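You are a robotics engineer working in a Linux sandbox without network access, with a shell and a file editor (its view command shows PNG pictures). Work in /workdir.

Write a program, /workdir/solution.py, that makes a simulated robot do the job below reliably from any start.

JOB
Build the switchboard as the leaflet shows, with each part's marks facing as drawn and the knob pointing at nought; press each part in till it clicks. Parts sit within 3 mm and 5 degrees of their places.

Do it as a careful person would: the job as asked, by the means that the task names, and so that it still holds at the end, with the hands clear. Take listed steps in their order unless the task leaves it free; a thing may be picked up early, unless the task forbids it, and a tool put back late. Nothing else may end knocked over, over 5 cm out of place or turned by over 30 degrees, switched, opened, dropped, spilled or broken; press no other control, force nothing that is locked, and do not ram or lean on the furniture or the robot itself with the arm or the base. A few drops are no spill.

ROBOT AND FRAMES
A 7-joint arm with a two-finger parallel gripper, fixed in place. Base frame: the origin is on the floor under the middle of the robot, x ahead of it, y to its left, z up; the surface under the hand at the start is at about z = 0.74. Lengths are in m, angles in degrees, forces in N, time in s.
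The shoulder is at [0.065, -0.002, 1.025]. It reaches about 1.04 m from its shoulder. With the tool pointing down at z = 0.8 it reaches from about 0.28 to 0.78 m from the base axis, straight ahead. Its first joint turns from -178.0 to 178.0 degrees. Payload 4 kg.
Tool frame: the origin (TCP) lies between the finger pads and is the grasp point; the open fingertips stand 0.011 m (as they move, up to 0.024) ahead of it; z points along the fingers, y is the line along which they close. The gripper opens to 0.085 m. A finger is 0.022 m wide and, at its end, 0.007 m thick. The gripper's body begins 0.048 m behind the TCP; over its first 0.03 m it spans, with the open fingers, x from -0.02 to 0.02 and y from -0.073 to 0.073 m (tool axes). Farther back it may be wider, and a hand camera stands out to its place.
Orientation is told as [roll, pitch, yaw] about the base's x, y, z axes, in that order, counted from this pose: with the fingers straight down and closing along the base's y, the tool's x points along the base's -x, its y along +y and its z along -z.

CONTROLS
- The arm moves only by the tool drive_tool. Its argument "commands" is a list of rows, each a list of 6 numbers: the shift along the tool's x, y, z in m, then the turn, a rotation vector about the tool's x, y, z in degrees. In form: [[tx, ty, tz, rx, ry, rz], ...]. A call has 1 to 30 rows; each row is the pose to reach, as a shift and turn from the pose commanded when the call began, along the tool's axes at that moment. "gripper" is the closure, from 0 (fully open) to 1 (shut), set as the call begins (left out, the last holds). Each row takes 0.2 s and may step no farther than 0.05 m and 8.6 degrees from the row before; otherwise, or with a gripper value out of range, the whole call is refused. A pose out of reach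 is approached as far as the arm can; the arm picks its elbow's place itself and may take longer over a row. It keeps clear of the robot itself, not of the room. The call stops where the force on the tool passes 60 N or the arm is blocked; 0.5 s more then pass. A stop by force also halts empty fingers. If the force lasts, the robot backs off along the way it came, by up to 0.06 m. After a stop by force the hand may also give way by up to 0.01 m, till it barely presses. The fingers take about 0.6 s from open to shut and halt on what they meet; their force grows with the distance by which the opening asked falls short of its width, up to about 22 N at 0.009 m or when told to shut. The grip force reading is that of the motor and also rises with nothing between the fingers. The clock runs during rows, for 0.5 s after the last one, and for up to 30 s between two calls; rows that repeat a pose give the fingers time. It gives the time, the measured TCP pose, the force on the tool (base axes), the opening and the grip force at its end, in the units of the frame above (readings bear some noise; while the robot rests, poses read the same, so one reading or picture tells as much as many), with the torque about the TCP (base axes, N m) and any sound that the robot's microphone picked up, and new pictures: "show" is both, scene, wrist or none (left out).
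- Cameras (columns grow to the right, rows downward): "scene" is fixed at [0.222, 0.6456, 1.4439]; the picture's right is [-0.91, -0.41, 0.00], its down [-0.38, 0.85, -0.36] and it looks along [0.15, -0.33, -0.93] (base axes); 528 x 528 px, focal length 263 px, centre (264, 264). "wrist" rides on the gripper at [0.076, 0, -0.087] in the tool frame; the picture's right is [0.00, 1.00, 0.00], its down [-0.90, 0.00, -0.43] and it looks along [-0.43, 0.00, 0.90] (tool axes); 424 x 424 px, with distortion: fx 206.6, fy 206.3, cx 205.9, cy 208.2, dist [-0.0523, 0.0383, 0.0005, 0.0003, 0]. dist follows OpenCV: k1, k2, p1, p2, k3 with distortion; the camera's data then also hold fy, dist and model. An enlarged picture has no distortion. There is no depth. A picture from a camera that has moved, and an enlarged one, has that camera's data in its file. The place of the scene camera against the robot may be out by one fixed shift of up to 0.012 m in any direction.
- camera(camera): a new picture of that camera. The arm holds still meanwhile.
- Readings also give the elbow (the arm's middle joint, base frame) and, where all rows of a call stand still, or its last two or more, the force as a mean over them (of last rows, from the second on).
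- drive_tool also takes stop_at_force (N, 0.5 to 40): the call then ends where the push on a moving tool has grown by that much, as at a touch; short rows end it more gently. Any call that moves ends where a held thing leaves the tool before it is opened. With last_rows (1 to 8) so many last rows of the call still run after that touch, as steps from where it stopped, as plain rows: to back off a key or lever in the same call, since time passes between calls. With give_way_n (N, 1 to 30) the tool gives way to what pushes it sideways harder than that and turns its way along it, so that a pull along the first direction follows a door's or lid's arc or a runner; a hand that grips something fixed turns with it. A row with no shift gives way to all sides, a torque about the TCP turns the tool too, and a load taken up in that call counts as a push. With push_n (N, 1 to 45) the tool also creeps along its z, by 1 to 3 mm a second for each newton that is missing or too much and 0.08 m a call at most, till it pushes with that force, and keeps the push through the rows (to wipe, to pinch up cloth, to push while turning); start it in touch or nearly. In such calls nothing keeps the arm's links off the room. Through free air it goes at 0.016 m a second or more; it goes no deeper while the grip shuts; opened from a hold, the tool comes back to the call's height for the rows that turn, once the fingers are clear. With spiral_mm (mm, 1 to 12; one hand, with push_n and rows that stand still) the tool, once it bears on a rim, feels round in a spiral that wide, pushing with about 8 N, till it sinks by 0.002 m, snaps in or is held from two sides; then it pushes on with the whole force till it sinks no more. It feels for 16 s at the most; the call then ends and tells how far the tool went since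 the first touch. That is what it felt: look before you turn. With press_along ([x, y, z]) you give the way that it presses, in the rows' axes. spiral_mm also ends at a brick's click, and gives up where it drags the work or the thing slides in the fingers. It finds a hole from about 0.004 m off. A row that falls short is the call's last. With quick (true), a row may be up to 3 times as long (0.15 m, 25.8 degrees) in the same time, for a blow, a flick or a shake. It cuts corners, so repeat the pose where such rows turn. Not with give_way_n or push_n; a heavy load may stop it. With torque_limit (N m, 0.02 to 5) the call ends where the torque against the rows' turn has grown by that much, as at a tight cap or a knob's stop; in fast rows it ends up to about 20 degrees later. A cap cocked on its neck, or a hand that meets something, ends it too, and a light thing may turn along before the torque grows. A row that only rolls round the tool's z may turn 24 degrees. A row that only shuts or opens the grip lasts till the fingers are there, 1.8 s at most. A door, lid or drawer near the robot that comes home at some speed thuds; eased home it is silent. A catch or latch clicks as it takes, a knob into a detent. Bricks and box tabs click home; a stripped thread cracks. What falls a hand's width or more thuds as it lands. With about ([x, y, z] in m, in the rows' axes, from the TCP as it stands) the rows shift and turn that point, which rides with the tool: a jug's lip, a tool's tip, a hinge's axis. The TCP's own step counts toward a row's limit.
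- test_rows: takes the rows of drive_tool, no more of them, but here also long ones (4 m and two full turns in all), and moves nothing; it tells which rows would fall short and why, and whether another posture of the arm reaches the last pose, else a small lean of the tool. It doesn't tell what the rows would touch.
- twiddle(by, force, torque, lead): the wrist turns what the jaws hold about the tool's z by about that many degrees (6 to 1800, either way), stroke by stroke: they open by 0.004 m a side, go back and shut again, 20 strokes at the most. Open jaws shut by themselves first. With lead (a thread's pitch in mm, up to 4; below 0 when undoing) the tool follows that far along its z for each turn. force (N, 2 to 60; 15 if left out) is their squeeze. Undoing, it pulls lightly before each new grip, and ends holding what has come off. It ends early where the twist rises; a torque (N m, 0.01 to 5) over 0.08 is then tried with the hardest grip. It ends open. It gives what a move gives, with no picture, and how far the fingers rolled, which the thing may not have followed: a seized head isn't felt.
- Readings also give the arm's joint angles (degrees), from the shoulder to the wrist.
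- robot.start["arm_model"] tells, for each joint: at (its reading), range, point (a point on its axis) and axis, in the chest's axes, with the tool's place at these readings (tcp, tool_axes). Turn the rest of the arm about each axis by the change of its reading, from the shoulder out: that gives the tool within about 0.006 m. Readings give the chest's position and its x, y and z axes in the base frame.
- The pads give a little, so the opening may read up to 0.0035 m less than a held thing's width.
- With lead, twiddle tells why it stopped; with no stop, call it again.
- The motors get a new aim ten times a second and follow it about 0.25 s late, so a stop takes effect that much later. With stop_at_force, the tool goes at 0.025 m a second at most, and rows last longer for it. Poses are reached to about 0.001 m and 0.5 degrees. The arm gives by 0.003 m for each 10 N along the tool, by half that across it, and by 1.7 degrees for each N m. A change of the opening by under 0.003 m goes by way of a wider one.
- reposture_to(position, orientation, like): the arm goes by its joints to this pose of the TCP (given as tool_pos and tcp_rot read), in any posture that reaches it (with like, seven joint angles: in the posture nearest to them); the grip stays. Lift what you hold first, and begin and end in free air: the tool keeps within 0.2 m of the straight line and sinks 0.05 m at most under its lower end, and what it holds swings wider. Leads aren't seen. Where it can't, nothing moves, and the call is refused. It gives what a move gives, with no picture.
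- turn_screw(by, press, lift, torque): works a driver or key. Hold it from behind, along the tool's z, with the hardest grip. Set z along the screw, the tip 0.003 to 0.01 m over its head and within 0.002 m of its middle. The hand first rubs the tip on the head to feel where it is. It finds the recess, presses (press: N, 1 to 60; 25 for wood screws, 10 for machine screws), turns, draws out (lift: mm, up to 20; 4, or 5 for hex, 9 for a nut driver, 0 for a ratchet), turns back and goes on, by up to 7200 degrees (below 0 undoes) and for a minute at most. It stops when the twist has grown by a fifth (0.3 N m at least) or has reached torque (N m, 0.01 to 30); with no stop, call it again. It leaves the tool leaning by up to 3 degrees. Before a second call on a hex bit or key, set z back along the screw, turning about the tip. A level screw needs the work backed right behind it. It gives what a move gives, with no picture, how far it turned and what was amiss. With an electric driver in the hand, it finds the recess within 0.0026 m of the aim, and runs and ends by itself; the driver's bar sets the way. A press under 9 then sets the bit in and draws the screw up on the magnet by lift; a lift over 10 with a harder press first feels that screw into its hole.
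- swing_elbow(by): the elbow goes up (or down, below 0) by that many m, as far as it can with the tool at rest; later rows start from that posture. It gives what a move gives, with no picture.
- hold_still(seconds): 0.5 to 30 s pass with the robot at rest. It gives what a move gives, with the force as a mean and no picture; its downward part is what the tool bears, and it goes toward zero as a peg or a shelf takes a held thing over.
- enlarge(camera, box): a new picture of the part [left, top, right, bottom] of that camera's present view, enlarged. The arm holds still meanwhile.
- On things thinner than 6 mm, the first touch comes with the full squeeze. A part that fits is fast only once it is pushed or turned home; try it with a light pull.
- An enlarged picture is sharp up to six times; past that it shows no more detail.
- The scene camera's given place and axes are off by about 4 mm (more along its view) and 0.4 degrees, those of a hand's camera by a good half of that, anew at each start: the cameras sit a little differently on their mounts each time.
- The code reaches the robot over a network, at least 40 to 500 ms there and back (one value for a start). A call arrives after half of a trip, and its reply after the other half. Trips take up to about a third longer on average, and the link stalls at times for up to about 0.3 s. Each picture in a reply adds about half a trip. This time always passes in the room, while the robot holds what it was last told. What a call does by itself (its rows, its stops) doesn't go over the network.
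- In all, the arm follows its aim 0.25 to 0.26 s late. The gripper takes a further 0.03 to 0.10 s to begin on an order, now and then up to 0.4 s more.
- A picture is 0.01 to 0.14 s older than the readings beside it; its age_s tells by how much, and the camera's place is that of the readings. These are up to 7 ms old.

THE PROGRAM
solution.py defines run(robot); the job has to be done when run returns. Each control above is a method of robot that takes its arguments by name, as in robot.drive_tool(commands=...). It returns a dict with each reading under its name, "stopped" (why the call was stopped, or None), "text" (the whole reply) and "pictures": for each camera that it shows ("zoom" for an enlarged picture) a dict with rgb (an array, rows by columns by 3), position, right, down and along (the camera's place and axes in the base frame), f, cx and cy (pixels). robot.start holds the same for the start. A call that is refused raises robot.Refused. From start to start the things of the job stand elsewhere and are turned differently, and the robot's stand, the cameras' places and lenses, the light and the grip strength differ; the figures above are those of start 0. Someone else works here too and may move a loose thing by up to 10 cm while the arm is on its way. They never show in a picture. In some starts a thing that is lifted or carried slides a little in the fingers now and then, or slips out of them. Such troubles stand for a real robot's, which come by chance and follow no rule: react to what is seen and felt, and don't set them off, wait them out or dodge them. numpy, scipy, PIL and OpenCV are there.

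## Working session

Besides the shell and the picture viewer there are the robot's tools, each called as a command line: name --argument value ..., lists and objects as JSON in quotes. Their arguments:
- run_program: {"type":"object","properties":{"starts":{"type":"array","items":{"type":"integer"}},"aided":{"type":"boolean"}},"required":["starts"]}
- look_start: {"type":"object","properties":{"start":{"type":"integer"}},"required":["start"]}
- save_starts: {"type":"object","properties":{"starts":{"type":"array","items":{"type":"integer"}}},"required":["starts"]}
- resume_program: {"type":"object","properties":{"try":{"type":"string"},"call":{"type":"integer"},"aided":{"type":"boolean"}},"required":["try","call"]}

Start 0 reads:
clock: 0.0
tool_pos: [0.1625, 0.4301, 1.0375]
tcp_rot: [0.0, 0.0, 0.0]
contact_force: [0.4, 0.5, -0.4]
moment: [0.02, 0.0, -0.02]
grip_width: 0.0853
grip_force: 0.0
joint angles: [72.5, 19.2, -5.5, 84.8, 1.9, 76.1, 101.9]
elbow: [0.1063, 0.1306, 1.4234]
chest position: [-0.0001, 0.0, 1.025]
chest axes: [[1.0, 0.0002, 0.0], [-0.0002, 1.0, 0.0], [0.0, 0.0, 1.0]]
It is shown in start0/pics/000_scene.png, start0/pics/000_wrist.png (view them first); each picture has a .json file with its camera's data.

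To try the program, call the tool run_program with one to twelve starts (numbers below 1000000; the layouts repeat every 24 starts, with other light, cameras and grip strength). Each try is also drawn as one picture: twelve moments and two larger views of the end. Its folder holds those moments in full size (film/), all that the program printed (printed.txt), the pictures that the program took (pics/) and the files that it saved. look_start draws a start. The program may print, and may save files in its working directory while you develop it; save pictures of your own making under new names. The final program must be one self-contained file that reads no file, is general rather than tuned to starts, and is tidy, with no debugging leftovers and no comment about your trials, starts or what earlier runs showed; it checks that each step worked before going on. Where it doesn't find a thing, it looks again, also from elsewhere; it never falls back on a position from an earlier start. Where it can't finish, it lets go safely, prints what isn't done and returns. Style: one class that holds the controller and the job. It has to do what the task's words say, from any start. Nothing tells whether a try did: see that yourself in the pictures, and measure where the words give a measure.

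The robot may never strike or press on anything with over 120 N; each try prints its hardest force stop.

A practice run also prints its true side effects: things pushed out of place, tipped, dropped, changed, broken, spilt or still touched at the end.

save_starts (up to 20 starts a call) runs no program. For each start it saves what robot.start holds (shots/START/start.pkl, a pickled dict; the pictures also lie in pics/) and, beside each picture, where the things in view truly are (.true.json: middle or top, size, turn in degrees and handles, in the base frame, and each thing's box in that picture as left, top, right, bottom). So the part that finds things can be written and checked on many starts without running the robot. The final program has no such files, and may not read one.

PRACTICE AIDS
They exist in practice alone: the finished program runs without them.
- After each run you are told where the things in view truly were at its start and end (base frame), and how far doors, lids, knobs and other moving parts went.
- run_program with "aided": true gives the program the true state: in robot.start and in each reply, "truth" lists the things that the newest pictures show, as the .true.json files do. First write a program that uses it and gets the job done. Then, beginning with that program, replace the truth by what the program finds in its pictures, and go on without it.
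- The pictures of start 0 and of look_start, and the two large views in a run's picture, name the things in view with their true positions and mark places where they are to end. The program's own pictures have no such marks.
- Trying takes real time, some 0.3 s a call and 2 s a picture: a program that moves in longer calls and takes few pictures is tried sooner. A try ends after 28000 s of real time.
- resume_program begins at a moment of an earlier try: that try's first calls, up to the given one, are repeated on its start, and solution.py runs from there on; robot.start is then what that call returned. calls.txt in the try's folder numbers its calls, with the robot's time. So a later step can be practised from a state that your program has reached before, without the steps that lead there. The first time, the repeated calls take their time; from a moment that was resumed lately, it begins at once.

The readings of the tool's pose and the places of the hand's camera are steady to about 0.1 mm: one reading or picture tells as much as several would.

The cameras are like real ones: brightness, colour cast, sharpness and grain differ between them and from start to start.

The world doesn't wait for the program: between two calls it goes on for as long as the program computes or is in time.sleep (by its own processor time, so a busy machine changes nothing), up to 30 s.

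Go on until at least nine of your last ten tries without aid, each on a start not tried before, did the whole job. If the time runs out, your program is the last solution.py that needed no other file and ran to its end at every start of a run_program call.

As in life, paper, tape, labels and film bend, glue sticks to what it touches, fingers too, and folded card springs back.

```bash
cd /workdir; ls -laR . | head -50; cat start0/pics/*.json; nproc; free -g; python3 -V
```

```text
.:
total 16
drwxr-xr-x  4 agent agent 4096 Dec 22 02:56 .
drwxr-xr-x 22 root  root  4096 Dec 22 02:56 ..
drwxr-xr-x  2 agent agent 4096 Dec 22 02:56 pics
drwxr-xr-x  3 agent agent 4096 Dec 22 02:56 start0

./pics:
total 8
drwxr-xr-x 2 agent agent 4096 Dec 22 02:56 .
drwxr-xr-x 4 agent agent 4096 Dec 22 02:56 ..

./start0:
total 12
drwxr-xr-x 3 agent agent 4096 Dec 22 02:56 .
drwxr-xr-x 4 agent agent 4096 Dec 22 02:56 ..
drwxr-xr-x 2 agent agent 4096 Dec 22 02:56 pics

./start0/pics:
total 600
drwxr-xr-x 2 agent agent   4096 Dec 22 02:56 .
drwxr-xr-x 3 agent agent   4096 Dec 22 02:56 ..
-rw-r--r-- 1 agent agent    198 Jan  1  1970 000_scene.json
-rw-r--r-- 1 agent agent 364083 Jan  1  1970 000_scene.png
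-rw-r--r-- 1 agent agent    272 Jan  1  1970 000_wrist.json
-rw-r--r-- 1 agent agent 233222 Jan  1  1970 000_wrist.png
{"position": [0.222, 0.6456, 1.4439], "right": [-0.9137, -0.4065, 0.0], "down": [-0.3791, 0.8521, -0.3609], "along": [0.1467, -0.3298, -0.9326], "f": 262.6, "cx": 264.0, "cy": 264.0, "age_s": 0.111}{"position": [0.087, 0.43, 1.1245], "right": [0.0003, 1.0, -0.0004], "down": [0.9023, -0.0001, 0.4311], "along": [0.4311, -0.0005, -0.9023], "f": 206.6, "cx": 205.9, "cy": 208.2, "fy": 206.3, "dist": [-0.0523, 0.0383, 0.0005, 0.0003, 0], "model": "radial", "age_s": 0.108}2
               total        used        free      shared  buff/cache   available
Mem:               3           0           3           0           0           3
Swap:              0           0           0
Python 3.13.15
```

View /workdir/start0/pics/000_scene.png

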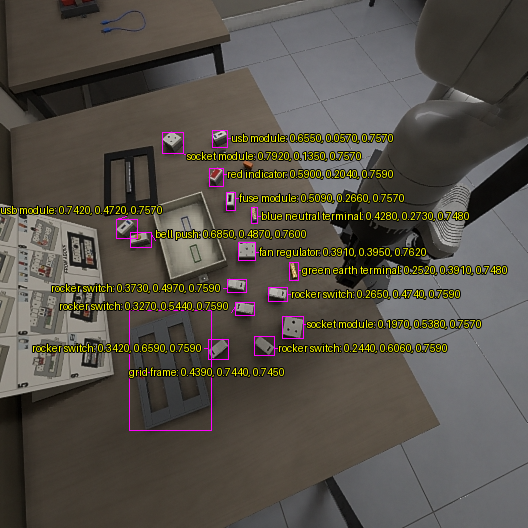

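View /workdir/start0/pics/000_wrist.png

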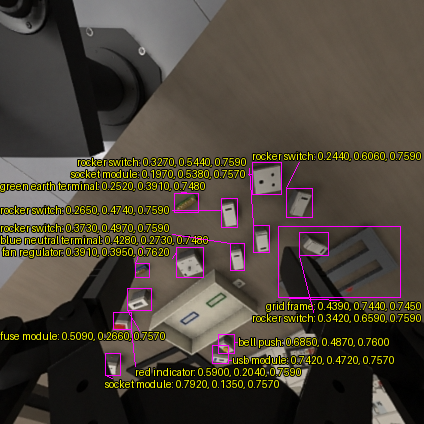

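save_starts --starts '[0,1,2,3,4,5,6,7,8,9,10,11]'

```text
shots/0: start.pkl, pics/000_scene.true.json, pics/000_wrist.true.json
shots/1: start.pkl, pics/000_scene.true.json, pics/000_wrist.true.json
shots/2: start.pkl, pics/000_scene.true.json, pics/000_wrist.true.json
shots/3: start.pkl, pics/000_scene.true.json, pics/000_wrist.true.json
shots/4: start.pkl, pics/000_scene.true.json, pics/000_wrist.true.json
shots/5: start.pkl, pics/000_scene.true.json, pics/000_wrist.true.json
shots/6: start.pkl, pics/000_scene.true.json, pics/000_wrist.true.json
shots/7: start.pkl, pics/000_scene.true.json, pics/000_wrist.true.json
shots/8: start.pkl, pics/000_scene.true.json, pics/000_wrist.true.json
shots/9: start.pkl, pics/000_scene.true.json, pics/000_wrist.true.json
shots/10: start.pkl, pics/000_scene.true.json, pics/000_wrist.true.json
shots/11: start.pkl, pics/000_scene.true.json, pics/000_wrist.true.json
```

look_start --start 1

```text
clock: 0.0
tool_pos: [0.4508, -0.0901, 1.0708]
tcp_rot: [0.0, 0.0, -0.1]
contact_force: [-0.5, 0.0, -0.2]
moment: [0.01, -0.02, 0.05]
grip_width: 0.0854
grip_force: 0.0
joint angles: [1.8, 12.6, 19.1, 88.1, -4.1, 80.1, -162.5]
elbow: [0.1528, -0.0022, 1.4355]
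chest position: [-0.0002, 0.0, 1.0247]
chest axes: [[1.0, -0.0004, 0.0], [0.0004, 1.0, 0.0], [0.0, 0.0, 1.0]]
pictures: runs/002_start1/pics/000_scene.png, runs/002_start1/pics/000_wrist.png
```

```bash
cd /workdir; ls -R shots/0 runs; cat shots/0/pics/000_scene.true.json; echo; python3 -c "
import pickle
d=pickle.load(open('shots/0/start.pkl','rb'))
for k,v in d.items():
    if k!='pictures': print(k,':',v)
for k,v in d['pictures'].items():
    print(k,{a:(b if a!='rgb' else b.shape) for a,b in v.items()})
"
```

```text
runs:
002_start1

runs/002_start1:
pics

runs/002_start1/pics:
000_scene.json
000_scene.png
000_wrist.json
000_wrist.png

shots/0:
pics
start.pkl

shots/0/pics:
000_scene.json
000_scene.png
000_scene.true.json
000_wrist.json
000_wrist.png
000_wrist.true.json
{"time_s": 0.0, "things": [{"name": "green earth terminal", "centre": [0.252, 0.391, 0.748], "size": [0.048, 0.014, 0.016], "yaw": 124.0, "tilt": 0, "foot_top_z": [0.74, 0.756], "box": [289, 262, 298, 280]}, {"name": "blue neutral terminal", "centre": [0.428, 0.273, 0.748], "size": [0.048, 0.014, 0.016], "yaw": 122.0, "tilt": 0, "foot_top_z": [0.74, 0.756], "box": [251, 207, 257, 223]}, {"name": "grid frame", "centre": [0.439, 0.744, 0.745], "size": [0.236, 0.152, 0.01], "yaw": -47.0, "tilt": 0, "foot_top_z": [0.74, 0.75], "box": [129, 310, 211, 430]}, {"name": "socket module", "centre": [0.197, 0.538, 0.757], "size": [0.045, 0.045, 0.035], "yaw": -169.0, "tilt": 0, "foot_top_z": [0.74, 0.775], "box": [282, 316, 303, 338]}, {"name": "rocker switch", "centre": [0.342, 0.659, 0.759], "size": [0.022, 0.045, 0.039], "yaw": -26.0, "tilt": 0, "foot_top_z": [0.74, 0.779], "box": [208, 339, 228, 359]}, {"name": "rocker switch", "centre": [0.327, 0.544, 0.759], "size": [0.022, 0.045, 0.039], "yaw": -78.0, "tilt":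 0, "foot_top_z": [0.74, 0.779], "box": [235, 302, 254, 315]}, {"name": "fan regulator", "centre": [0.391, 0.395, 0.762], "size": [0.045, 0.045, 0.044], "yaw": -156.0, "tilt": 0, "foot_top_z": [0.74, 0.784], "box": [238, 242, 255, 260]}, {"name": "rocker switch", "centre": [0.373, 0.497, 0.759], "size": [0.022, 0.045, 0.039], "yaw": 103.0, "tilt": 0, "foot_top_z": [0.74, 0.779], "box": [227, 279, 246, 292]}, {"name": "rocker switch", "centre": [0.244, 0.606, 0.759], "size": [0.022, 0.045, 0.039], "yaw": 77.0, "tilt": 0, "foot_top_z": [0.74, 0.779], "box": [254, 336, 274, 355]}, {"name": "fuse module", "centre": [0.509, 0.266, 0.757], "size": [0.022, 0.045, 0.035], "yaw": 25.0, "tilt": 0, "foot_top_z": [0.74, 0.775], "box": [226, 192, 235, 210]}, {"name": "red indicator", "centre": [0.59, 0.204, 0.759], "size": [0.022, 0.045, 0.038], "yaw": 175.0, "tilt": 0, "foot_top_z": [0.74, 0.777], "box": [209, 168, 223, 186]}, {"name": "bell push", "centre": [0.685, 0.487, 0.76], "size": [0.022, 0.045, 0.04], "yaw": -49.0, "tilt": 0, "foot_top_z": [0.74, 0.78], "box": [130, 232, 151, 247]}, {"name": "usb module", "centre": [0.655, 0.057, 0.757], "size": [0.022, 0.045, 0.035], "yaw": 144.0, "tilt": 0, "foot_top_z": [0.74, 0.775], "box": [212, 130, 227, 147]}, {"name": "usb module", "centre": [0.742, 0.472, 0.757], "size": [0.022, 0.045, 0.035], "yaw": -13.0, "tilt": 0, "foot_top_z": [0.74, 0.775], "box": [116, 219, 137, 238]}, {"name": "rocker switch", "centre": [0.265, 0.474, 0.759], "size": [0.022, 0.045, 0.039], "yaw": 102.0, "tilt": 0, "foot_top_z": [0.74, 0.779], "box": [268, 287, 287, 301]}, {"name": "socket module", "centre": [0.792, 0.135, 0.757], "size": [0.045, 0.045, 0.035], "yaw": -103.0, "tilt": 0, "foot_top_z": [0.74, 0.775], "box": [162, 132, 183, 153]}]}
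stopped : None
text : clock: 0.0
tool_pos: [0.1625, 0.4301, 1.0375]
tcp_rot: [0.0, 0.0, 0.0]
contact_force: [0.4, 0.5, -0.4]
moment: [0.02, 0.0, -0.02]
grip_width: 0.0853
grip_force: 0.0
joint angles: [72.5, 19.2, -5.5, 84.8, 1.9, 76.1, 101.9]
elbow: [0.1063, 0.1306, 1.4234]
chest position: [-0.0001, 0.0, 1.025]
chest axes: [[1.0, 0.0002, 0.0], [-0.0002, 1.0, 0.0], [0.0, 0.0, 1.0]]
clock : 0.0
tool_pos : [0.1625, 0.4301, 1.0375]
tcp_rot : [0.0, 0.0, 0.0]
contact_force : [0.4, 0.5, -0.4]
moment : [0.02, 0.0, -0.02]
grip_width : 0.0853
grip_force : 0.0
joint angles : [72.5, 19.2, -5.5, 84.8, 1.9, 76.1, 101.9]
elbow : [0.1063, 0.1306, 1.4234]
chest position : [-0.0001, 0.0, 1.025]
chest axes : [[1.0, 0.0002, 0.0], [-0.0002, 1.0, 0.0], [0.0, 0.0, 1.0]]
arm_model : {'at': [72.5, 19.23, -5.51, 84.78, 1.86, 76.08, 101.86], 'range': [[-175.0, 175.0], [-126.0, 126.0], [-175.0, 175.0], [2.0, 145.0], [-175.0, 175.0], [-117.0, 117.0], [-175.0, 175.0]], 'point': [[0.06, 0.0, -0.1284], [0.0651, -0.0016, 0.0], [0.092, 0.0625, 0.1986], [0.1067, 0.13, 0.3975], [0.142, 0.3293, 0.3476], [0.1629, 0.43, 0.3221], [0.1627, 0.43, 0.1546]], 'axis': [[0.0, 0.0, 1.0], [-0.9537, 0.3008, 0.0], [-0.099, -0.3141, -0.9442], [-0.9766, 0.2129, 0.0316], [-0.1993, -0.95, 0.2405], [-0.9787, 0.2054, 0.0001], [0.0001, -0.0001, 1.0]], 'slides': [False, False, False, False, False, False, False], 'tcp': [0.1627, 0.43, 0.0126], 'tool_axes': [[-1.0, -0.0001, 0.0001], [-0.0001, 1.0, 0.0001], [-0.0001, 0.0001, -1.0]]}
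scene {'position': array([0.222 , 0.6456, 1.4439]), 'right': array([-0.9137, -0.4065,  0.    ]), 'down': array([-0.3791,  0.8521, -0.3609]), 'along': array([ 0.1467, -0.3298, -0.9326]), 'f': 262.6, 'cx': 264.0, 'cy': 264.0, 'age_s': 0.111, 'rgb': (528, 528, 3)}
wrist {'position': array([0.087 , 0.43  , 1.1245]), 'right': array([ 3.e-04,  1.e+00, -4.e-04]), 'down': array([ 9.023e-01, -1.000e-04,  4.311e-01]), 'along': array([ 4.311e-01, -5.000e-04, -9.023e-01]), 'f': 206.6, 'cx': 205.9, 'cy': 208.2, 'fy': 206.3, 'dist': array([-0.0523,  0.0383,  0.0005,  0.0003,  0.    ]), 'model': 'radial', 'age_s': 0.108, 'rgb': (424, 424, 3)}
```

View /workdir/runs/002_start1/pics/000_scene.png

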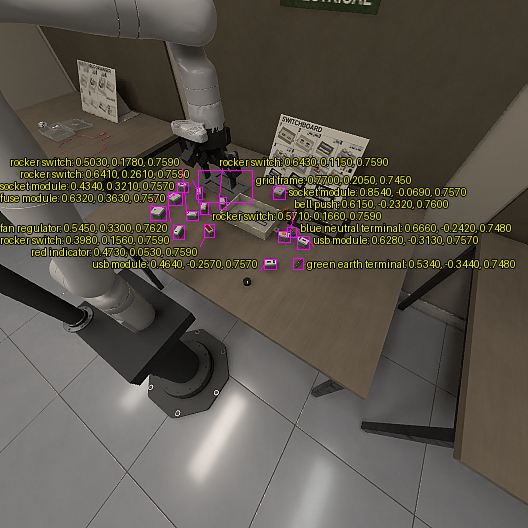

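save_starts --starts '[12,13,14,15,16,17,18,19,20,21,22,23]'

```text
shots/12: start.pkl, pics/000_scene.true.json, pics/000_wrist.true.json
shots/13: start.pkl, pics/000_scene.true.json, pics/000_wrist.true.json
shots/14: start.pkl, pics/000_scene.true.json, pics/000_wrist.true.json
shots/15: start.pkl, pics/000_scene.true.json, pics/000_wrist.true.json
shots/16: start.pkl, pics/000_scene.true.json, pics/000_wrist.true.json
shots/17: start.pkl, pics/000_scene.true.json, pics/000_wrist.true.json
shots/18: start.pkl, pics/000_scene.true.json, pics/000_wrist.true.json
shots/19: start.pkl, pics/000_scene.true.json, pics/000_wrist.true.json
shots/20: start.pkl, pics/000_scene.true.json, pics/000_wrist.true.json
shots/21: start.pkl, pics/000_scene.true.json, pics/000_wrist.true.json
shots/22: start.pkl, pics/000_scene.true.json, pics/000_wrist.true.json
shots/23: start.pkl, pics/000_scene.true.json, pics/000_wrist.true.json
```

```bash
cd /workdir; mkdir -p dev; cat > dev/mont.py <<'E'
import pickle,numpy as np,cv2,sys
from PIL import Image
ims=[]
for s in range(0,12):
    d=pickle.load(open(f'shots/{s}/start.pkl','rb'))
    ims.append(d['pictures']['scene']['rgb'])
for k in range(2):
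    a=ims[6*k:6*k+6]
    Image.fromarray(np.vstack([np.hstack(a[:3]),np.hstack(a[3:])])).save(f'dev/m{k}.png')
E
python3 dev/mont.py
```

```text
(no output)
```

View /workdir/dev/m0.png

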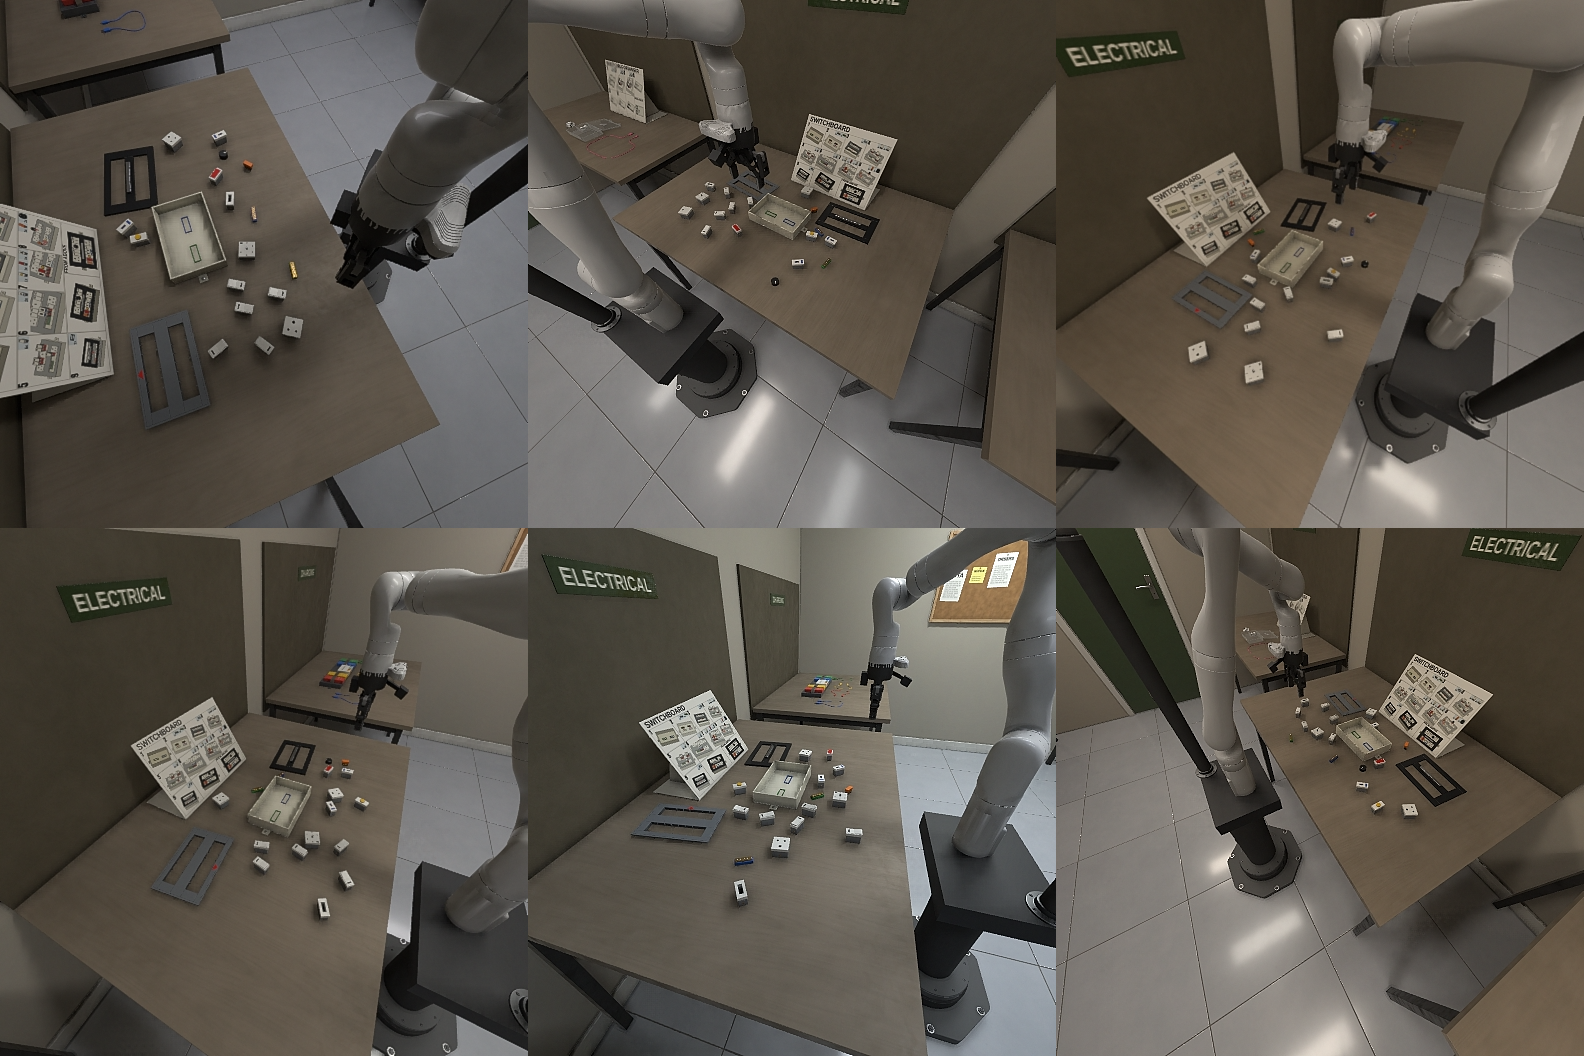

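View /workdir/dev/m1.png

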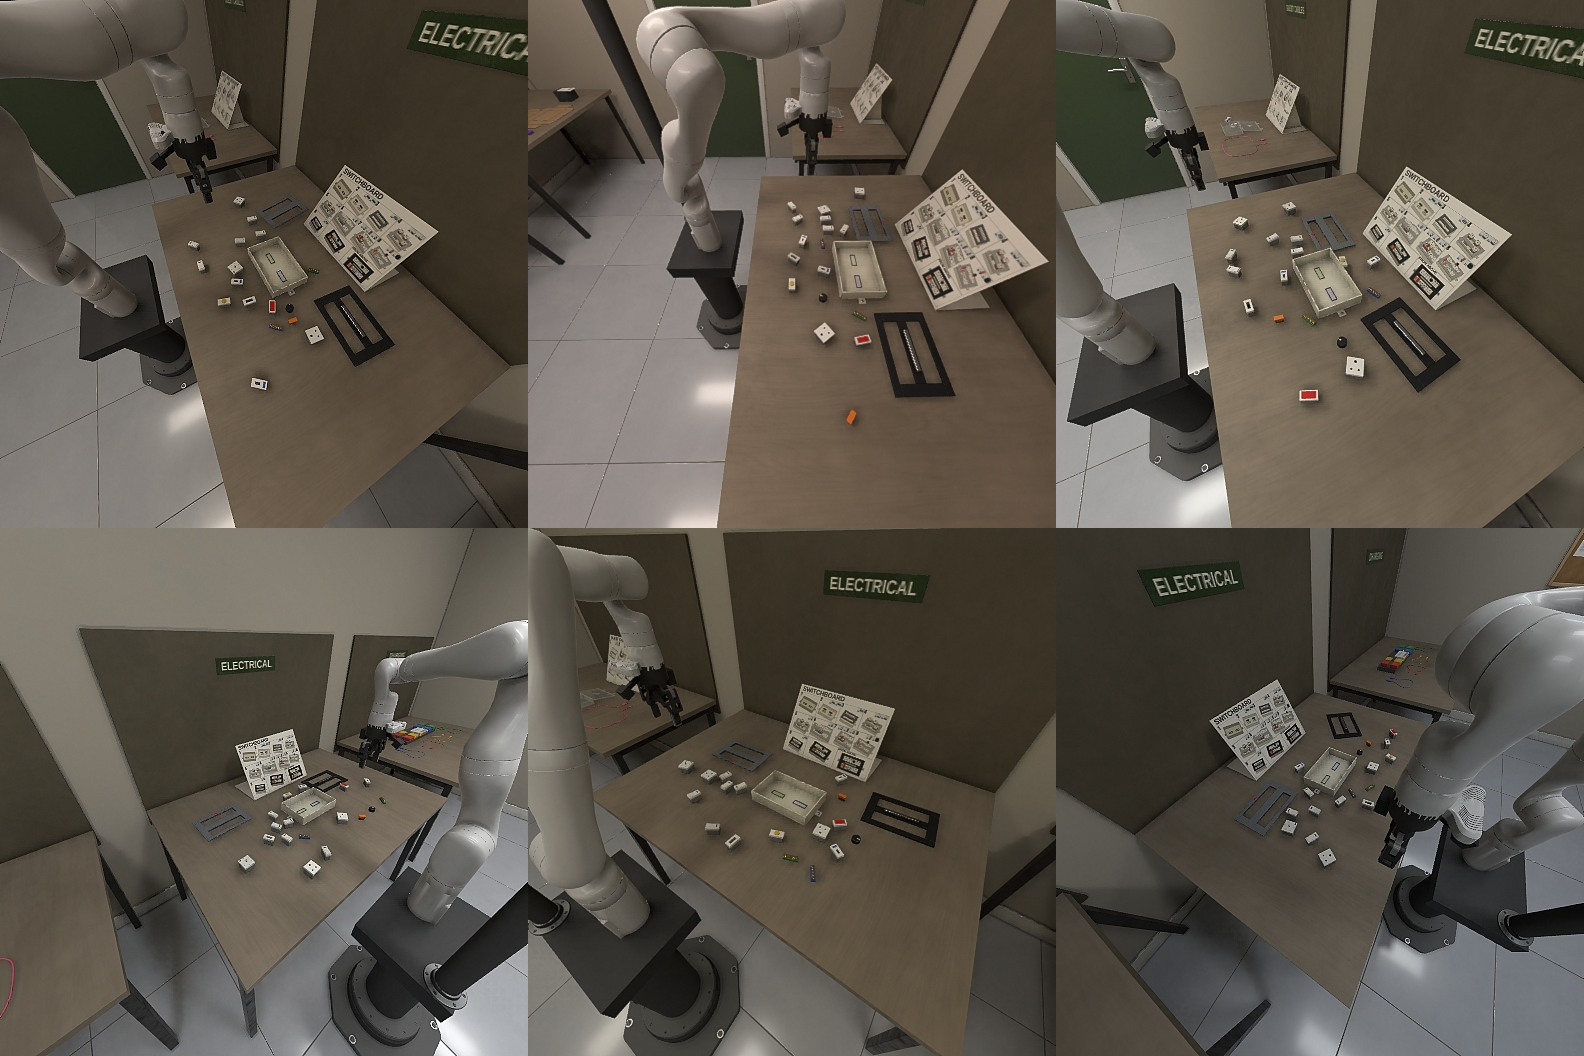

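```bash
cd /workdir; cat > dev/summ.py <<'E'
import pickle,numpy as np,json,collections
for s in range(24):
    d=pickle.load(open(f'shots/{s}/start.pkl','rb'))
    th={}
    for c in ('scene','wrist'):
        for t in json.load(open(f'shots/{s}/pics/000_{c}.true.json'))['things']:
            th[(t['name'],tuple(t['centre']))]=t
    cnt=collections.Counter(k[0] for k in th)
    r=[np.hypot(*k[1][:2]) for k in th]
    print(s,d['tool_pos'],d['tcp_rot'],np.round(d['pictures']['scene']['position'],2),d['pictures']['scene']['f'],d['pictures']['wrist']['f'],len(th),'r %.2f %.2f'%(min(r),max(r)), 'z',set(t['foot_top_z'][0] for t in th.values()), d['arm_model']['point'][1], d['chest position'])
    print('    ',{k.split()[0]+k.split()[-1][:2]:v for k,v in sorted(cnt.items())})
E
python3 dev/summ.py
```

```text
0 [0.1625, 0.4301, 1.0375] [0.0, 0.0, 0.0] [0.22 0.65 1.44] 262.6 206.6 16 r 0.47 0.88 z {0.74} [0.0651, -0.0016, 0.0] [-0.0001, 0.0, 1.025]
     {'bellpu': 1, 'bluete': 1, 'fanre': 1, 'fusemo': 1, 'greente': 1, 'gridfr': 1, 'redin': 1, 'rockersw': 5, 'socketmo': 2, 'usbmo': 2}
1 [0.4508, -0.0901, 1.0708] [0.0, 0.0, -0.1] [ 0.06 -0.5   1.45] 217.2 206.6 16 r 0.43 0.86 z {0.74} [0.0602, -0.0054, 0.0] [-0.0002, 0.0, 1.0247]
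     {'bellpu': 1, 'bluete': 1, 'fanre': 1, 'fusemo': 1, 'greente': 1, 'gridfr': 1, 'redin': 1, 'rockersw': 5, 'socketmo': 2, 'usbmo': 2}
2 [0.4524, -0.0815, 1.0841] [0.0, 0.0, 0.0] [0.22 0.49 1.45] 240.0 206.6 16 r 0.39 0.88 z {0.74} [0.0602, -0.0054, 0.0] [0.0, -0.0, 1.0248]
     {'bellpu': 1, 'bluete': 1, 'fanre': 1, 'fusemo': 1, 'greente': 1, 'gridfr': 1, 'redin': 1, 'rockersw': 5, 'socketmo': 2, 'usbmo': 2}
3 [0.457, -0.2945, 1.0696] [-0.1, -0.1, 0.0] [0.4  0.49 1.45] 261.5 206.6 16 r 0.36 0.86 z {0.74} [0.0582, -0.005, 0.0] [0.0001, -0.0001, 1.0247]
     {'bellpu': 1, 'bluete': 1, 'fanre': 1, 'fusemo': 1, 'greente': 1, 'gridfr': 1, 'redin': 1, 'rockersw': 5, 'socketmo': 2, 'usbmo': 2}
4 [0.3711, -0.2715, 1.009] [0.0, 0.0, -0.1] [0.4  0.64 1.29] 264.6 206.6 16 r 0.38 0.90 z {0.74} [0.057, -0.0045, 0.0] [-0.0001, -0.0001, 1.0248]
     {'bellpu': 1, 'bluete': 1, 'fanre': 1, 'fusemo': 1, 'greente': 1, 'gridfr': 1, 'redin': 1, 'rockersw': 5, 'socketmo': 2, 'usbmo': 2}
5 [0.391, 0.1588, 0.9944] [-0.2, -0.1, 0.0] [ 0.05 -0.64  1.45] 221.1 206.6 16 r 0.40 0.82 z {0.74} [0.059, -0.0053, 0.0] [0.0002, 0.0002, 1.0248]
     {'bellpu': 1, 'bluete': 1, 'fanre': 1, 'fusemo': 1, 'greente': 1, 'gridfr': 1, 'redin': 1, 'rockersw': 5, 'socketmo': 2, 'usbmo': 2}
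6 [0.4593, 0.0233, 1.0972] [0.0, 0.0, -0.1] [ 0.4  -0.49  1.45] 197.5 206.6 16 r 0.37 0.87 z {0.74} [0.0562, -0.0038, 0.0] [0.0002, -0.0001, 1.0249]
     {'bellpu': 1, 'bluete': 1, 'fanre': 1, 'fusemo': 1, 'greente': 1, 'gridfr': 1, 'redin': 1, 'rockersw': 5, 'socketmo': 2, 'usbmo': 2}
7 [0.4592, 0.0275, 1.076] [0.0, 0.0, -0.1] [ 0.4  -0.64  1.45] 221.9 206.6 16 r 0.42 0.81 z {0.74} [0.0562, -0.0038, 0.0] [0.0001, -0.0001, 1.0249]
     {'bellpu': 1, 'bluete': 1, 'fanre': 1, 'fusemo': 1, 'greente': 1, 'gridfr': 1, 'redin': 1, 'rockersw': 5, 'socketmo': 2, 'usbmo': 2}
8 [0.3592, 0.2872, 1.0559] [0.0, 0.0, 0.0] [ 0.4  -0.49  1.45] 252.0 206.6 16 r 0.38 0.84 z {0.74} [0.0634, -0.0041, 0.0] [-0.0, 0.0, 1.0248]
     {'bellpu': 1, 'bluete': 1, 'fanre': 1, 'fusemo': 1, 'greente': 1, 'gridfr': 1, 'redin': 1, 'rockersw': 5, 'socketmo': 2, 'usbmo': 2}
9 [0.4315, -0.159, 1.0632] [0.0, 0.0, 0.0] [0.06 0.64 1.45] 226.9 206.6 16 r 0.40 0.87 z {0.74} [0.0596, -0.0054, 0.0] [-0.0002, 0.0001, 1.0247]
     {'bellpu': 1, 'bluete': 1, 'fanre': 1, 'fusemo': 1, 'greente': 1, 'gridfr': 1, 'redin': 1, 'rockersw': 5, 'socketmo': 2, 'usbmo': 2}
10 [0.4396, 0.1864, 1.0854] [0.0, 0.0, 0.0] [ 0.06 -0.49  1.45] 261.3 206.6 16 r 0.38 0.87 z {0.74} [0.0597, -0.0054, 0.0] [-0.0001, 0.0, 1.0248]
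     {'bellpu': 1, 'bluete': 1, 'fanre': 1, 'fusemo': 1, 'greente': 1, 'gridfr': 1, 'redin': 1, 'rockersw': 5, 'socketmo': 2, 'usbmo': 2}
11 [0.3656, 0.2791, 1.0693] [0.0, 0.0, -0.1] [0.4  0.49 1.45] 201.9 206.6 16 r 0.47 0.86 z {0.74} [0.0631, -0.0044, 0.0] [-0.0001, -0.0, 1.0247]
     {'bellpu': 1, 'bluete': 1, 'fanre': 1, 'fusemo': 1, 'greente': 1, 'gridfr': 1, 'redin': 1, 'rockersw': 5, 'socketmo': 2, 'usbmo': 2}
12 [0.3352, -0.3149, 1.0355] [0.0, 0.0, 0.0] [ 0.4  -0.64  1.29] 211.6 206.6 16 r 0.38 0.84 z {0.74} [0.056, -0.0036, 0.0] [-0.0, 0.0002, 1.0247]
     {'bellpu': 1, 'bluete': 1, 'fanre': 1, 'fusemo': 1, 'greente': 1, 'gridfr': 1, 'redin': 1, 'rockersw': 5, 'socketmo': 2, 'usbmo': 2}
13 [0.2946, 0.3056, 1.0779] [0.0, 0.0, 0.0] [0.4  0.64 1.29] 204.5 206.6 16 r 0.42 0.84 z {0.74} [0.0641, -0.0034, 0.0] [0.0001, -0.0001, 1.0248]
     {'bellpu': 1, 'bluete': 1, 'fanre': 1, 'fusemo': 1, 'greente': 1, 'gridfr': 1, 'redin': 1, 'rockersw': 5, 'socketmo': 2, 'usbmo': 2}
14 [0.4461, 0.0796, 1.0605] [0.0, 0.0, 0.0] [0.06 0.64 1.45] 206.0 206.6 16 r 0.38 0.85 z {0.74} [0.0571, -0.0045, 0.0] [-0.0001, -0.0, 1.0248]
     {'bellpu': 1, 'bluete': 1, 'fanre': 1, 'fusemo': 1, 'greente': 1, 'gridfr': 1, 'redin': 1, 'rockersw': 5, 'socketmo': 2, 'usbmo': 2}
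15 [0.4835, 0.2481, 1.0242] [0.0, 0.0, -0.1] [ 0.41 -0.64  1.45] 241.4 206.6 16 r 0.38 0.82 z {0.74} [0.0614, -0.0052, 0.0] [0.0001, 0.0001, 1.0247]
     {'bellpu': 1, 'bluete': 1, 'fanre': 1, 'fusemo': 1, 'greente': 1, 'gridfr': 1, 'redin': 1, 'rockersw': 5, 'socketmo': 2, 'usbmo': 2}
16 [0.3525, 0.2952, 1.0489] [0.0, 0.0, 0.0] [ 0.4  -0.49  1.45] 225.7 206.6 16 r 0.33 0.85 z {0.74} [0.0636, -0.004, 0.0] [-0.0, 0.0001, 1.0249]
     {'bellpu': 1, 'bluete': 1, 'fanre': 1, 'fusemo': 1, 'greente': 1, 'gridfr': 1, 'redin': 1, 'rockersw': 5, 'socketmo': 2, 'usbmo': 2}
17 [0.512, -0.1822, 1.0293] [0.0, -0.1, 0.0] [0.41 0.49 1.29] 230.2 206.6 16 r 0.37 0.82 z {0.74} [0.0603, -0.0054, 0.0] [0.0001, -0.0001, 1.0247]
     {'bellpu': 1, 'bluete': 1, 'fanre': 1, 'fusemo': 1, 'greente': 1, 'gridfr': 1, 'redin': 1, 'rockersw': 5, 'socketmo': 2, 'usbmo': 2}
18 [0.2102, 0.4088, 1.0417] [0.0, 0.0, 0.0] [0.4  0.5  1.44] 262.6 206.6 16 r 0.47 0.84 z {0.74} [0.065, -0.002, 0.0] [0.0001, -0.0001, 1.0247]
     {'bellpu': 1, 'bluete': 1, 'fanre': 1, 'fusemo': 1, 'greente': 1, 'gridfr': 1, 'redin': 1, 'rockersw': 5, 'socketmo': 2, 'usbmo': 2}
19 [0.398, 0.1968, 1.0965] [0.1, 0.0, -0.1] [ 0.23 -0.49  1.45] 244.7 206.6 16 r 0.36 0.90 z {0.74} [0.0601, -0.0054, 0.0] [0.0, -0.0001, 1.0249]
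     {'bellpu': 1, 'bluete': 1, 'fanre': 1, 'fusemo': 1, 'greente': 1, 'gridfr': 1, 'redin': 1, 'rockersw': 5, 'socketmo': 2, 'usbmo': 2}
20 [0.208, 0.3772, 1.0728] [0.0, 0.0, 0.0] [0.22 0.5  1.44] 259.5 206.6 16 r 0.45 0.92 z {0.74} [0.065, -0.0021, 0.0] [-0.0001, -0.0001, 1.0248]
     {'bellpu': 1, 'bluete': 1, 'fanre': 1, 'fusemo': 1, 'greente': 1, 'gridfr': 1, 'redin': 1, 'rockersw': 5, 'socketmo': 2, 'usbmo': 2}
21 [0.4835, 0.248, 1.0114] [0.0, 0.0, 0.0] [ 0.41 -0.64  1.29] 258.1 206.6 16 r 0.43 0.84 z {0.74} [0.0613, -0.0052, 0.0] [0.0, -0.0001, 1.0248]
     {'bellpu': 1, 'bluete': 1, 'fanre': 1, 'fusemo': 1, 'greente': 1, 'gridfr': 1, 'redin': 1, 'rockersw': 5, 'socketmo': 2, 'usbmo': 2}
22 [0.4531, 0.0786, 1.1016] [0.0, 0.0, 0.0] [0.06 0.65 1.45] 233.1 206.6 16 r 0.45 0.86 z {0.74} [0.0571, -0.0045, 0.0] [0.0, -0.0, 1.0247]
     {'bellpu': 1, 'bluete': 1, 'fanre': 1, 'fusemo': 1, 'greente': 1, 'gridfr': 1, 'redin': 1, 'rockersw': 5, 'socketmo': 2, 'usbmo': 2}
23 [0.5357, 0.0912, 0.9951] [0.0, 0.0, 0.0] [ 0.06 -0.5   1.45] 208.9 206.6 16 r 0.45 0.91 z {0.74} [0.0581, -0.005, 0.0] [0.0001, -0.0001, 1.0249]
     {'bellpu': 1, 'bluete': 1, 'fanre': 1, 'fusemo': 1, 'greente': 1, 'gridfr': 1, 'redin': 1, 'rockersw': 5, 'socketmo': 2, 'usbmo': 2}
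```

```bash
cd /workdir; cat > solution.py <<'E'
import numpy as np
def run(robot):
    r=robot.enlarge(camera='scene',box=[250,150,370,270])
    print(r['text'])
    r=robot.enlarge(camera='scene',box=[250,150,338,238])
    print(r.keys(), r.get('truth'))
    r=robot.enlarge(camera='scene',box=[140,200,340,400])
    print({k:v for k,v in r['pictures']['zoom'].items() if k!='rgb'}, r['pictures']['zoom']['rgb'].shape)
E
```

```text
(no output)
```

run_program --starts '[10]' --aided true

```text
start 10: the program ran to its end; ended at 0 s after 3 calls; force stops 0; side effects: none; picture: runs/004_start10/film.png
truly, at the start (base frame, m): green earth terminal middle [0.433, -0.25, 0.748], turned 109.0 degrees; blue neutral terminal middle [0.425, -0.333, 0.748], turned 34.0 degrees; grid frame middle [0.767, 0.242, 0.745], turned 92.0 degrees; socket module middle [0.559, 0.232, 0.757], turned -1.0 degrees; rocker switch middle [0.552, 0.127, 0.759], turned -92.0 degrees; rocker switch middle [0.593, 0.173, 0.759], turned -102.0 degrees; fan regulator middle [0.552, 0.361, 0.762], turned -165.0 degrees; rocker switch middle [0.577, 0.079, 0.759], turned 62.0 degrees; rocker switch middle [0.447, 0.192, 0.759], turned -102.0 degrees; fuse module middle [0.37, -0.074, 0.757], turned 85.0 degrees; red indicator middle [0.624, -0.32, 0.759], turned 39.0 degrees; bell push middle [0.469, -0.173, 0.76], turned 20.0 degrees; usb module middle [0.843, -0.221, 0.757], turned 61.0 degrees; usb module middle [0.518, -0.362, 0.757], turned 148.0 degrees; rocker switch middle [0.375, 0.02, 0.759], turned -147.0 degrees; socket module middle [0.561, -0.286, 0.757], turned 95.0 degrees
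truly, at the end (base frame, m): green earth terminal middle [0.433, -0.25, 0.748], turned 109.0 degrees; blue neutral terminal middle [0.425, -0.333, 0.748], turned 34.0 degrees; grid frame middle [0.767, 0.242, 0.745], turned 92.0 degrees; socket module middle [0.559, 0.232, 0.757], turned -1.0 degrees; rocker switch middle [0.552, 0.127, 0.759], turned -92.0 degrees; rocker switch middle [0.593, 0.173, 0.759], turned -102.0 degrees; fan regulator middle [0.552, 0.361, 0.762], turned -165.0 degrees; rocker switch middle [0.577, 0.079, 0.759], turned 62.0 degrees; rocker switch middle [0.447, 0.192, 0.759], turned -102.0 degrees; fuse module middle [0.37, -0.074, 0.757], turned 85.0 degrees; red indicator middle [0.624, -0.32, 0.759], turned 39.0 degrees; bell push middle [0.469, -0.173, 0.76], turned 20.0 degrees; usb module middle [0.843, -0.221, 0.757], turned 61.0 degrees; usb module middle [0.518, -0.362, 0.757], turned 148.0 degrees; rocker switch middle [0.375, 0.02, 0.759], turned -147.0 degrees; socket module middle [0.561, -0.286, 0.757], turned 95.0 degrees
 'size': [0.048, 0.014, 0.016], 'yaw': 109.0, 'tilt': 0, 'foot_top_z': [0.74, 0.756]}, {'name': 'blue neutral terminal', 'centre': [0.425, -0.333, 0.748], 'size': [0.048, 0.014, 0.016], 'yaw': 34.0, 'tilt': 0, 'foot_top_z': [0.74, 0.756]}, {'name': 'grid frame', 'centre': [0.767, 0.242, 0.745], 'size': [0.236, 0.152, 0.01], 'yaw': 92.0, 'tilt': 0, 'foot_top_z': [0.74, 0.75]}, {'name': 'socket module', 'centre': [0.559, 0.232, 0.757], 'size': [0.045, 0.045, 0.035], 'yaw': -1.0, 'tilt': 0, 'foot_top_z': [0.74, 0.775]}, {'name': 'rocker switch', 'centre': [0.552, 0.127, 0.759], 'size': [0.022, 0.045, 0.039], 'yaw': -92.0, 'tilt': 0, 'foot_top_z': [0.74, 0.779]}, {'name': 'rocker switch', 'centre': [0.593, 0.173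, 0.759], 'size': [0.022, 0.045, 0.039], 'yaw': -102.0, 'tilt': 0, 'foot_top_z': [0.74, 0.779]}, {'name': 'fan regulator', 'centre': [0.552, 0.361, 0.762], 'size': [0.045, 0.045, 0.044], 'yaw': -165.0, 'tilt': 0, 'foot_top_z': [0.74, 0.784]}, {'name': 'rocker switch', 'centre': [0.577, 0.079, 0.759], 'size': [0.022, 0.045, 0.039], 'yaw': 62.0, 'tilt': 0, 'foot_top_z': [0.74, 0.779]}, {'name': 'rocker switch', 'centre': [0.447, 0.192, 0.759], 'size': [0.022, 0.045, 0.039], 'yaw': -102.0, 'tilt': 0, 'foot_top_z': [0.74, 0.779]}, {'name': 'fuse module', 'centre': [0.37, -0.074, 0.757], 'size': [0.022, 0.045, 0.035], 'yaw': 85.0, 'tilt': 0, 'foot_top_z': [0.74, 0.775]}, {'name': 'red indicator', 'centre': [0.624, -0.32, 0.759], 'size': [0.022, 0.045, 0.038], 'yaw': 39.0, 'tilt': 0, 'foot_top_z': [0.74, 0.777]}, {'name': 'bell push', 'centre': [0.469, -0.173, 0.76], 'size': [0.022, 0.045, 0.04], 'yaw': 20.0, 'tilt': 0, 'foot_top_z': [0.74, 0.78]}, {'name': 'usb module', 'centre': [0.843, -0.221, 0.757], 'size': [0.022, 0.045, 0.035], 'yaw': 61.0, 'tilt': 0, 'foot_top_z': [0.74, 0.775]}, {'name': 'usb module', 'centre': [0.518, -0.362, 0.757], 'size': [0.022, 0.045, 0.035], 'yaw': 148.0, 'tilt': 0, 'foot_top_z': [0.74, 0.775]}, {'name': 'rocker switch', 'centre': [0.375, 0.02, 0.759], 'size': [0.022, 0.045, 0.039], 'yaw': -147.0, 'tilt': 0, 'foot_top_z': [0.74, 0.779]}, {'name': 'socket module', 'centre': [0.561, -0.286, 0.757], 'size': [0.045, 0.045, 0.035], 'yaw': 95.0, 'tilt': 0, 'foot_top_z': [0.74, 0.775]}]
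{'position': array([ 0.0581, -0.4947,  1.4472]), 'right': array([ 0.5523, -0.8337,  0.    ]), 'down': array([-0.5679, -0.3762, -0.7321]), 'along': array([ 0.6103,  0.4043, -0.6812]), 'f': 689.9, 'cx': 327.4, 'cy': 169.0, 'age_s': 0.025} (528, 528, 3)
```

```bash
cd /workdir; ls -R runs/004_start10; cat runs/004_start10/calls.txt; head -c 1500 runs/004_start10/printed.txt
```

```text
runs/004_start10:
calls.txt
film
film.png
pics
printed.txt
solution.py

runs/004_start10/film:
00_0s.png
01_0s.png
02_0s.png
03_0s.png
04_0s.png
05_0s.png
06_0s.png
07_0s.png
08_0s.png
09_0s.png
10_0s.png
11_0s.png

runs/004_start10/pics:
000_scene.json
000_scene.png
000_wrist.json
000_wrist.png
001_zoom.json
001_zoom.png
002_zoom.json
002_zoom.png
003_zoom.json
003_zoom.png
1 0.1 s enlarge
2 0.2 s enlarge
3 0.4 s enlarge
4.40 times; it has an f, cx and cy of its own
dict_keys(['stopped', 'text', '6.00 times; it has an f, cx and cy of its own', 'truth', 'pictures']) [{'name': 'green earth terminal', 'centre': [0.433, -0.25, 0.748], 'size': [0.048, 0.014, 0.016], 'yaw': 109.0, 'tilt': 0, 'foot_top_z': [0.74, 0.756]}, {'name': 'blue neutral terminal', 'centre': [0.425, -0.333, 0.748], 'size': [0.048, 0.014, 0.016], 'yaw': 34.0, 'tilt': 0, 'foot_top_z': [0.74, 0.756]}, {'name': 'grid frame', 'centre': [0.767, 0.242, 0.745], 'size': [0.236, 0.152, 0.01], 'yaw': 92.0, 'tilt': 0, 'foot_top_z': [0.74, 0.75]}, {'name': 'socket module', 'centre': [0.559, 0.232, 0.757], 'size': [0.045, 0.045, 0.035], 'yaw': -1.0, 'tilt': 0, 'foot_top_z': [0.74, 0.775]}, {'name': 'rocker switch', 'centre': [0.552, 0.127, 0.759], 'size': [0.022, 0.045, 0.039], 'yaw': -92.0, 'tilt': 0, 'foot_top_z': [0.74, 0.779]}, {'name': 'rocker switch', 'centre': [0.593, 0.173, 0.759], 'size': [0.022, 0.045, 0.039], 'yaw': -102.0, 'tilt':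 0, 'foot_top_z': [0.74, 0.779]}, {'name': 'fan regulator', 'centre': [0.552, 0.361, 0.762], 'size': [0.045, 0.045, 0.044], 'yaw': -165.0, 'tilt': 0, 'foot_top_z': [0.74, 0.784]}, {'name': 'rocker switch', 'centre': [0.577, 0.079, 0.759], 'size': [0.022, 0.045, 0.039], 'yaw': 62.0, 'tilt': 0, 'foot_top_z': [0.74, 0.779]}, {'name': 'rocker switch', 'centre': [0.447, 0.192, 0.759], 'size': [0.022, 0.045, 0.039], 'yaw': -102.0, 'tilt': 0, 'foot_top_z': [0.74, 0.779]}, {'name': 'fuse module', 'centre': [0.
```

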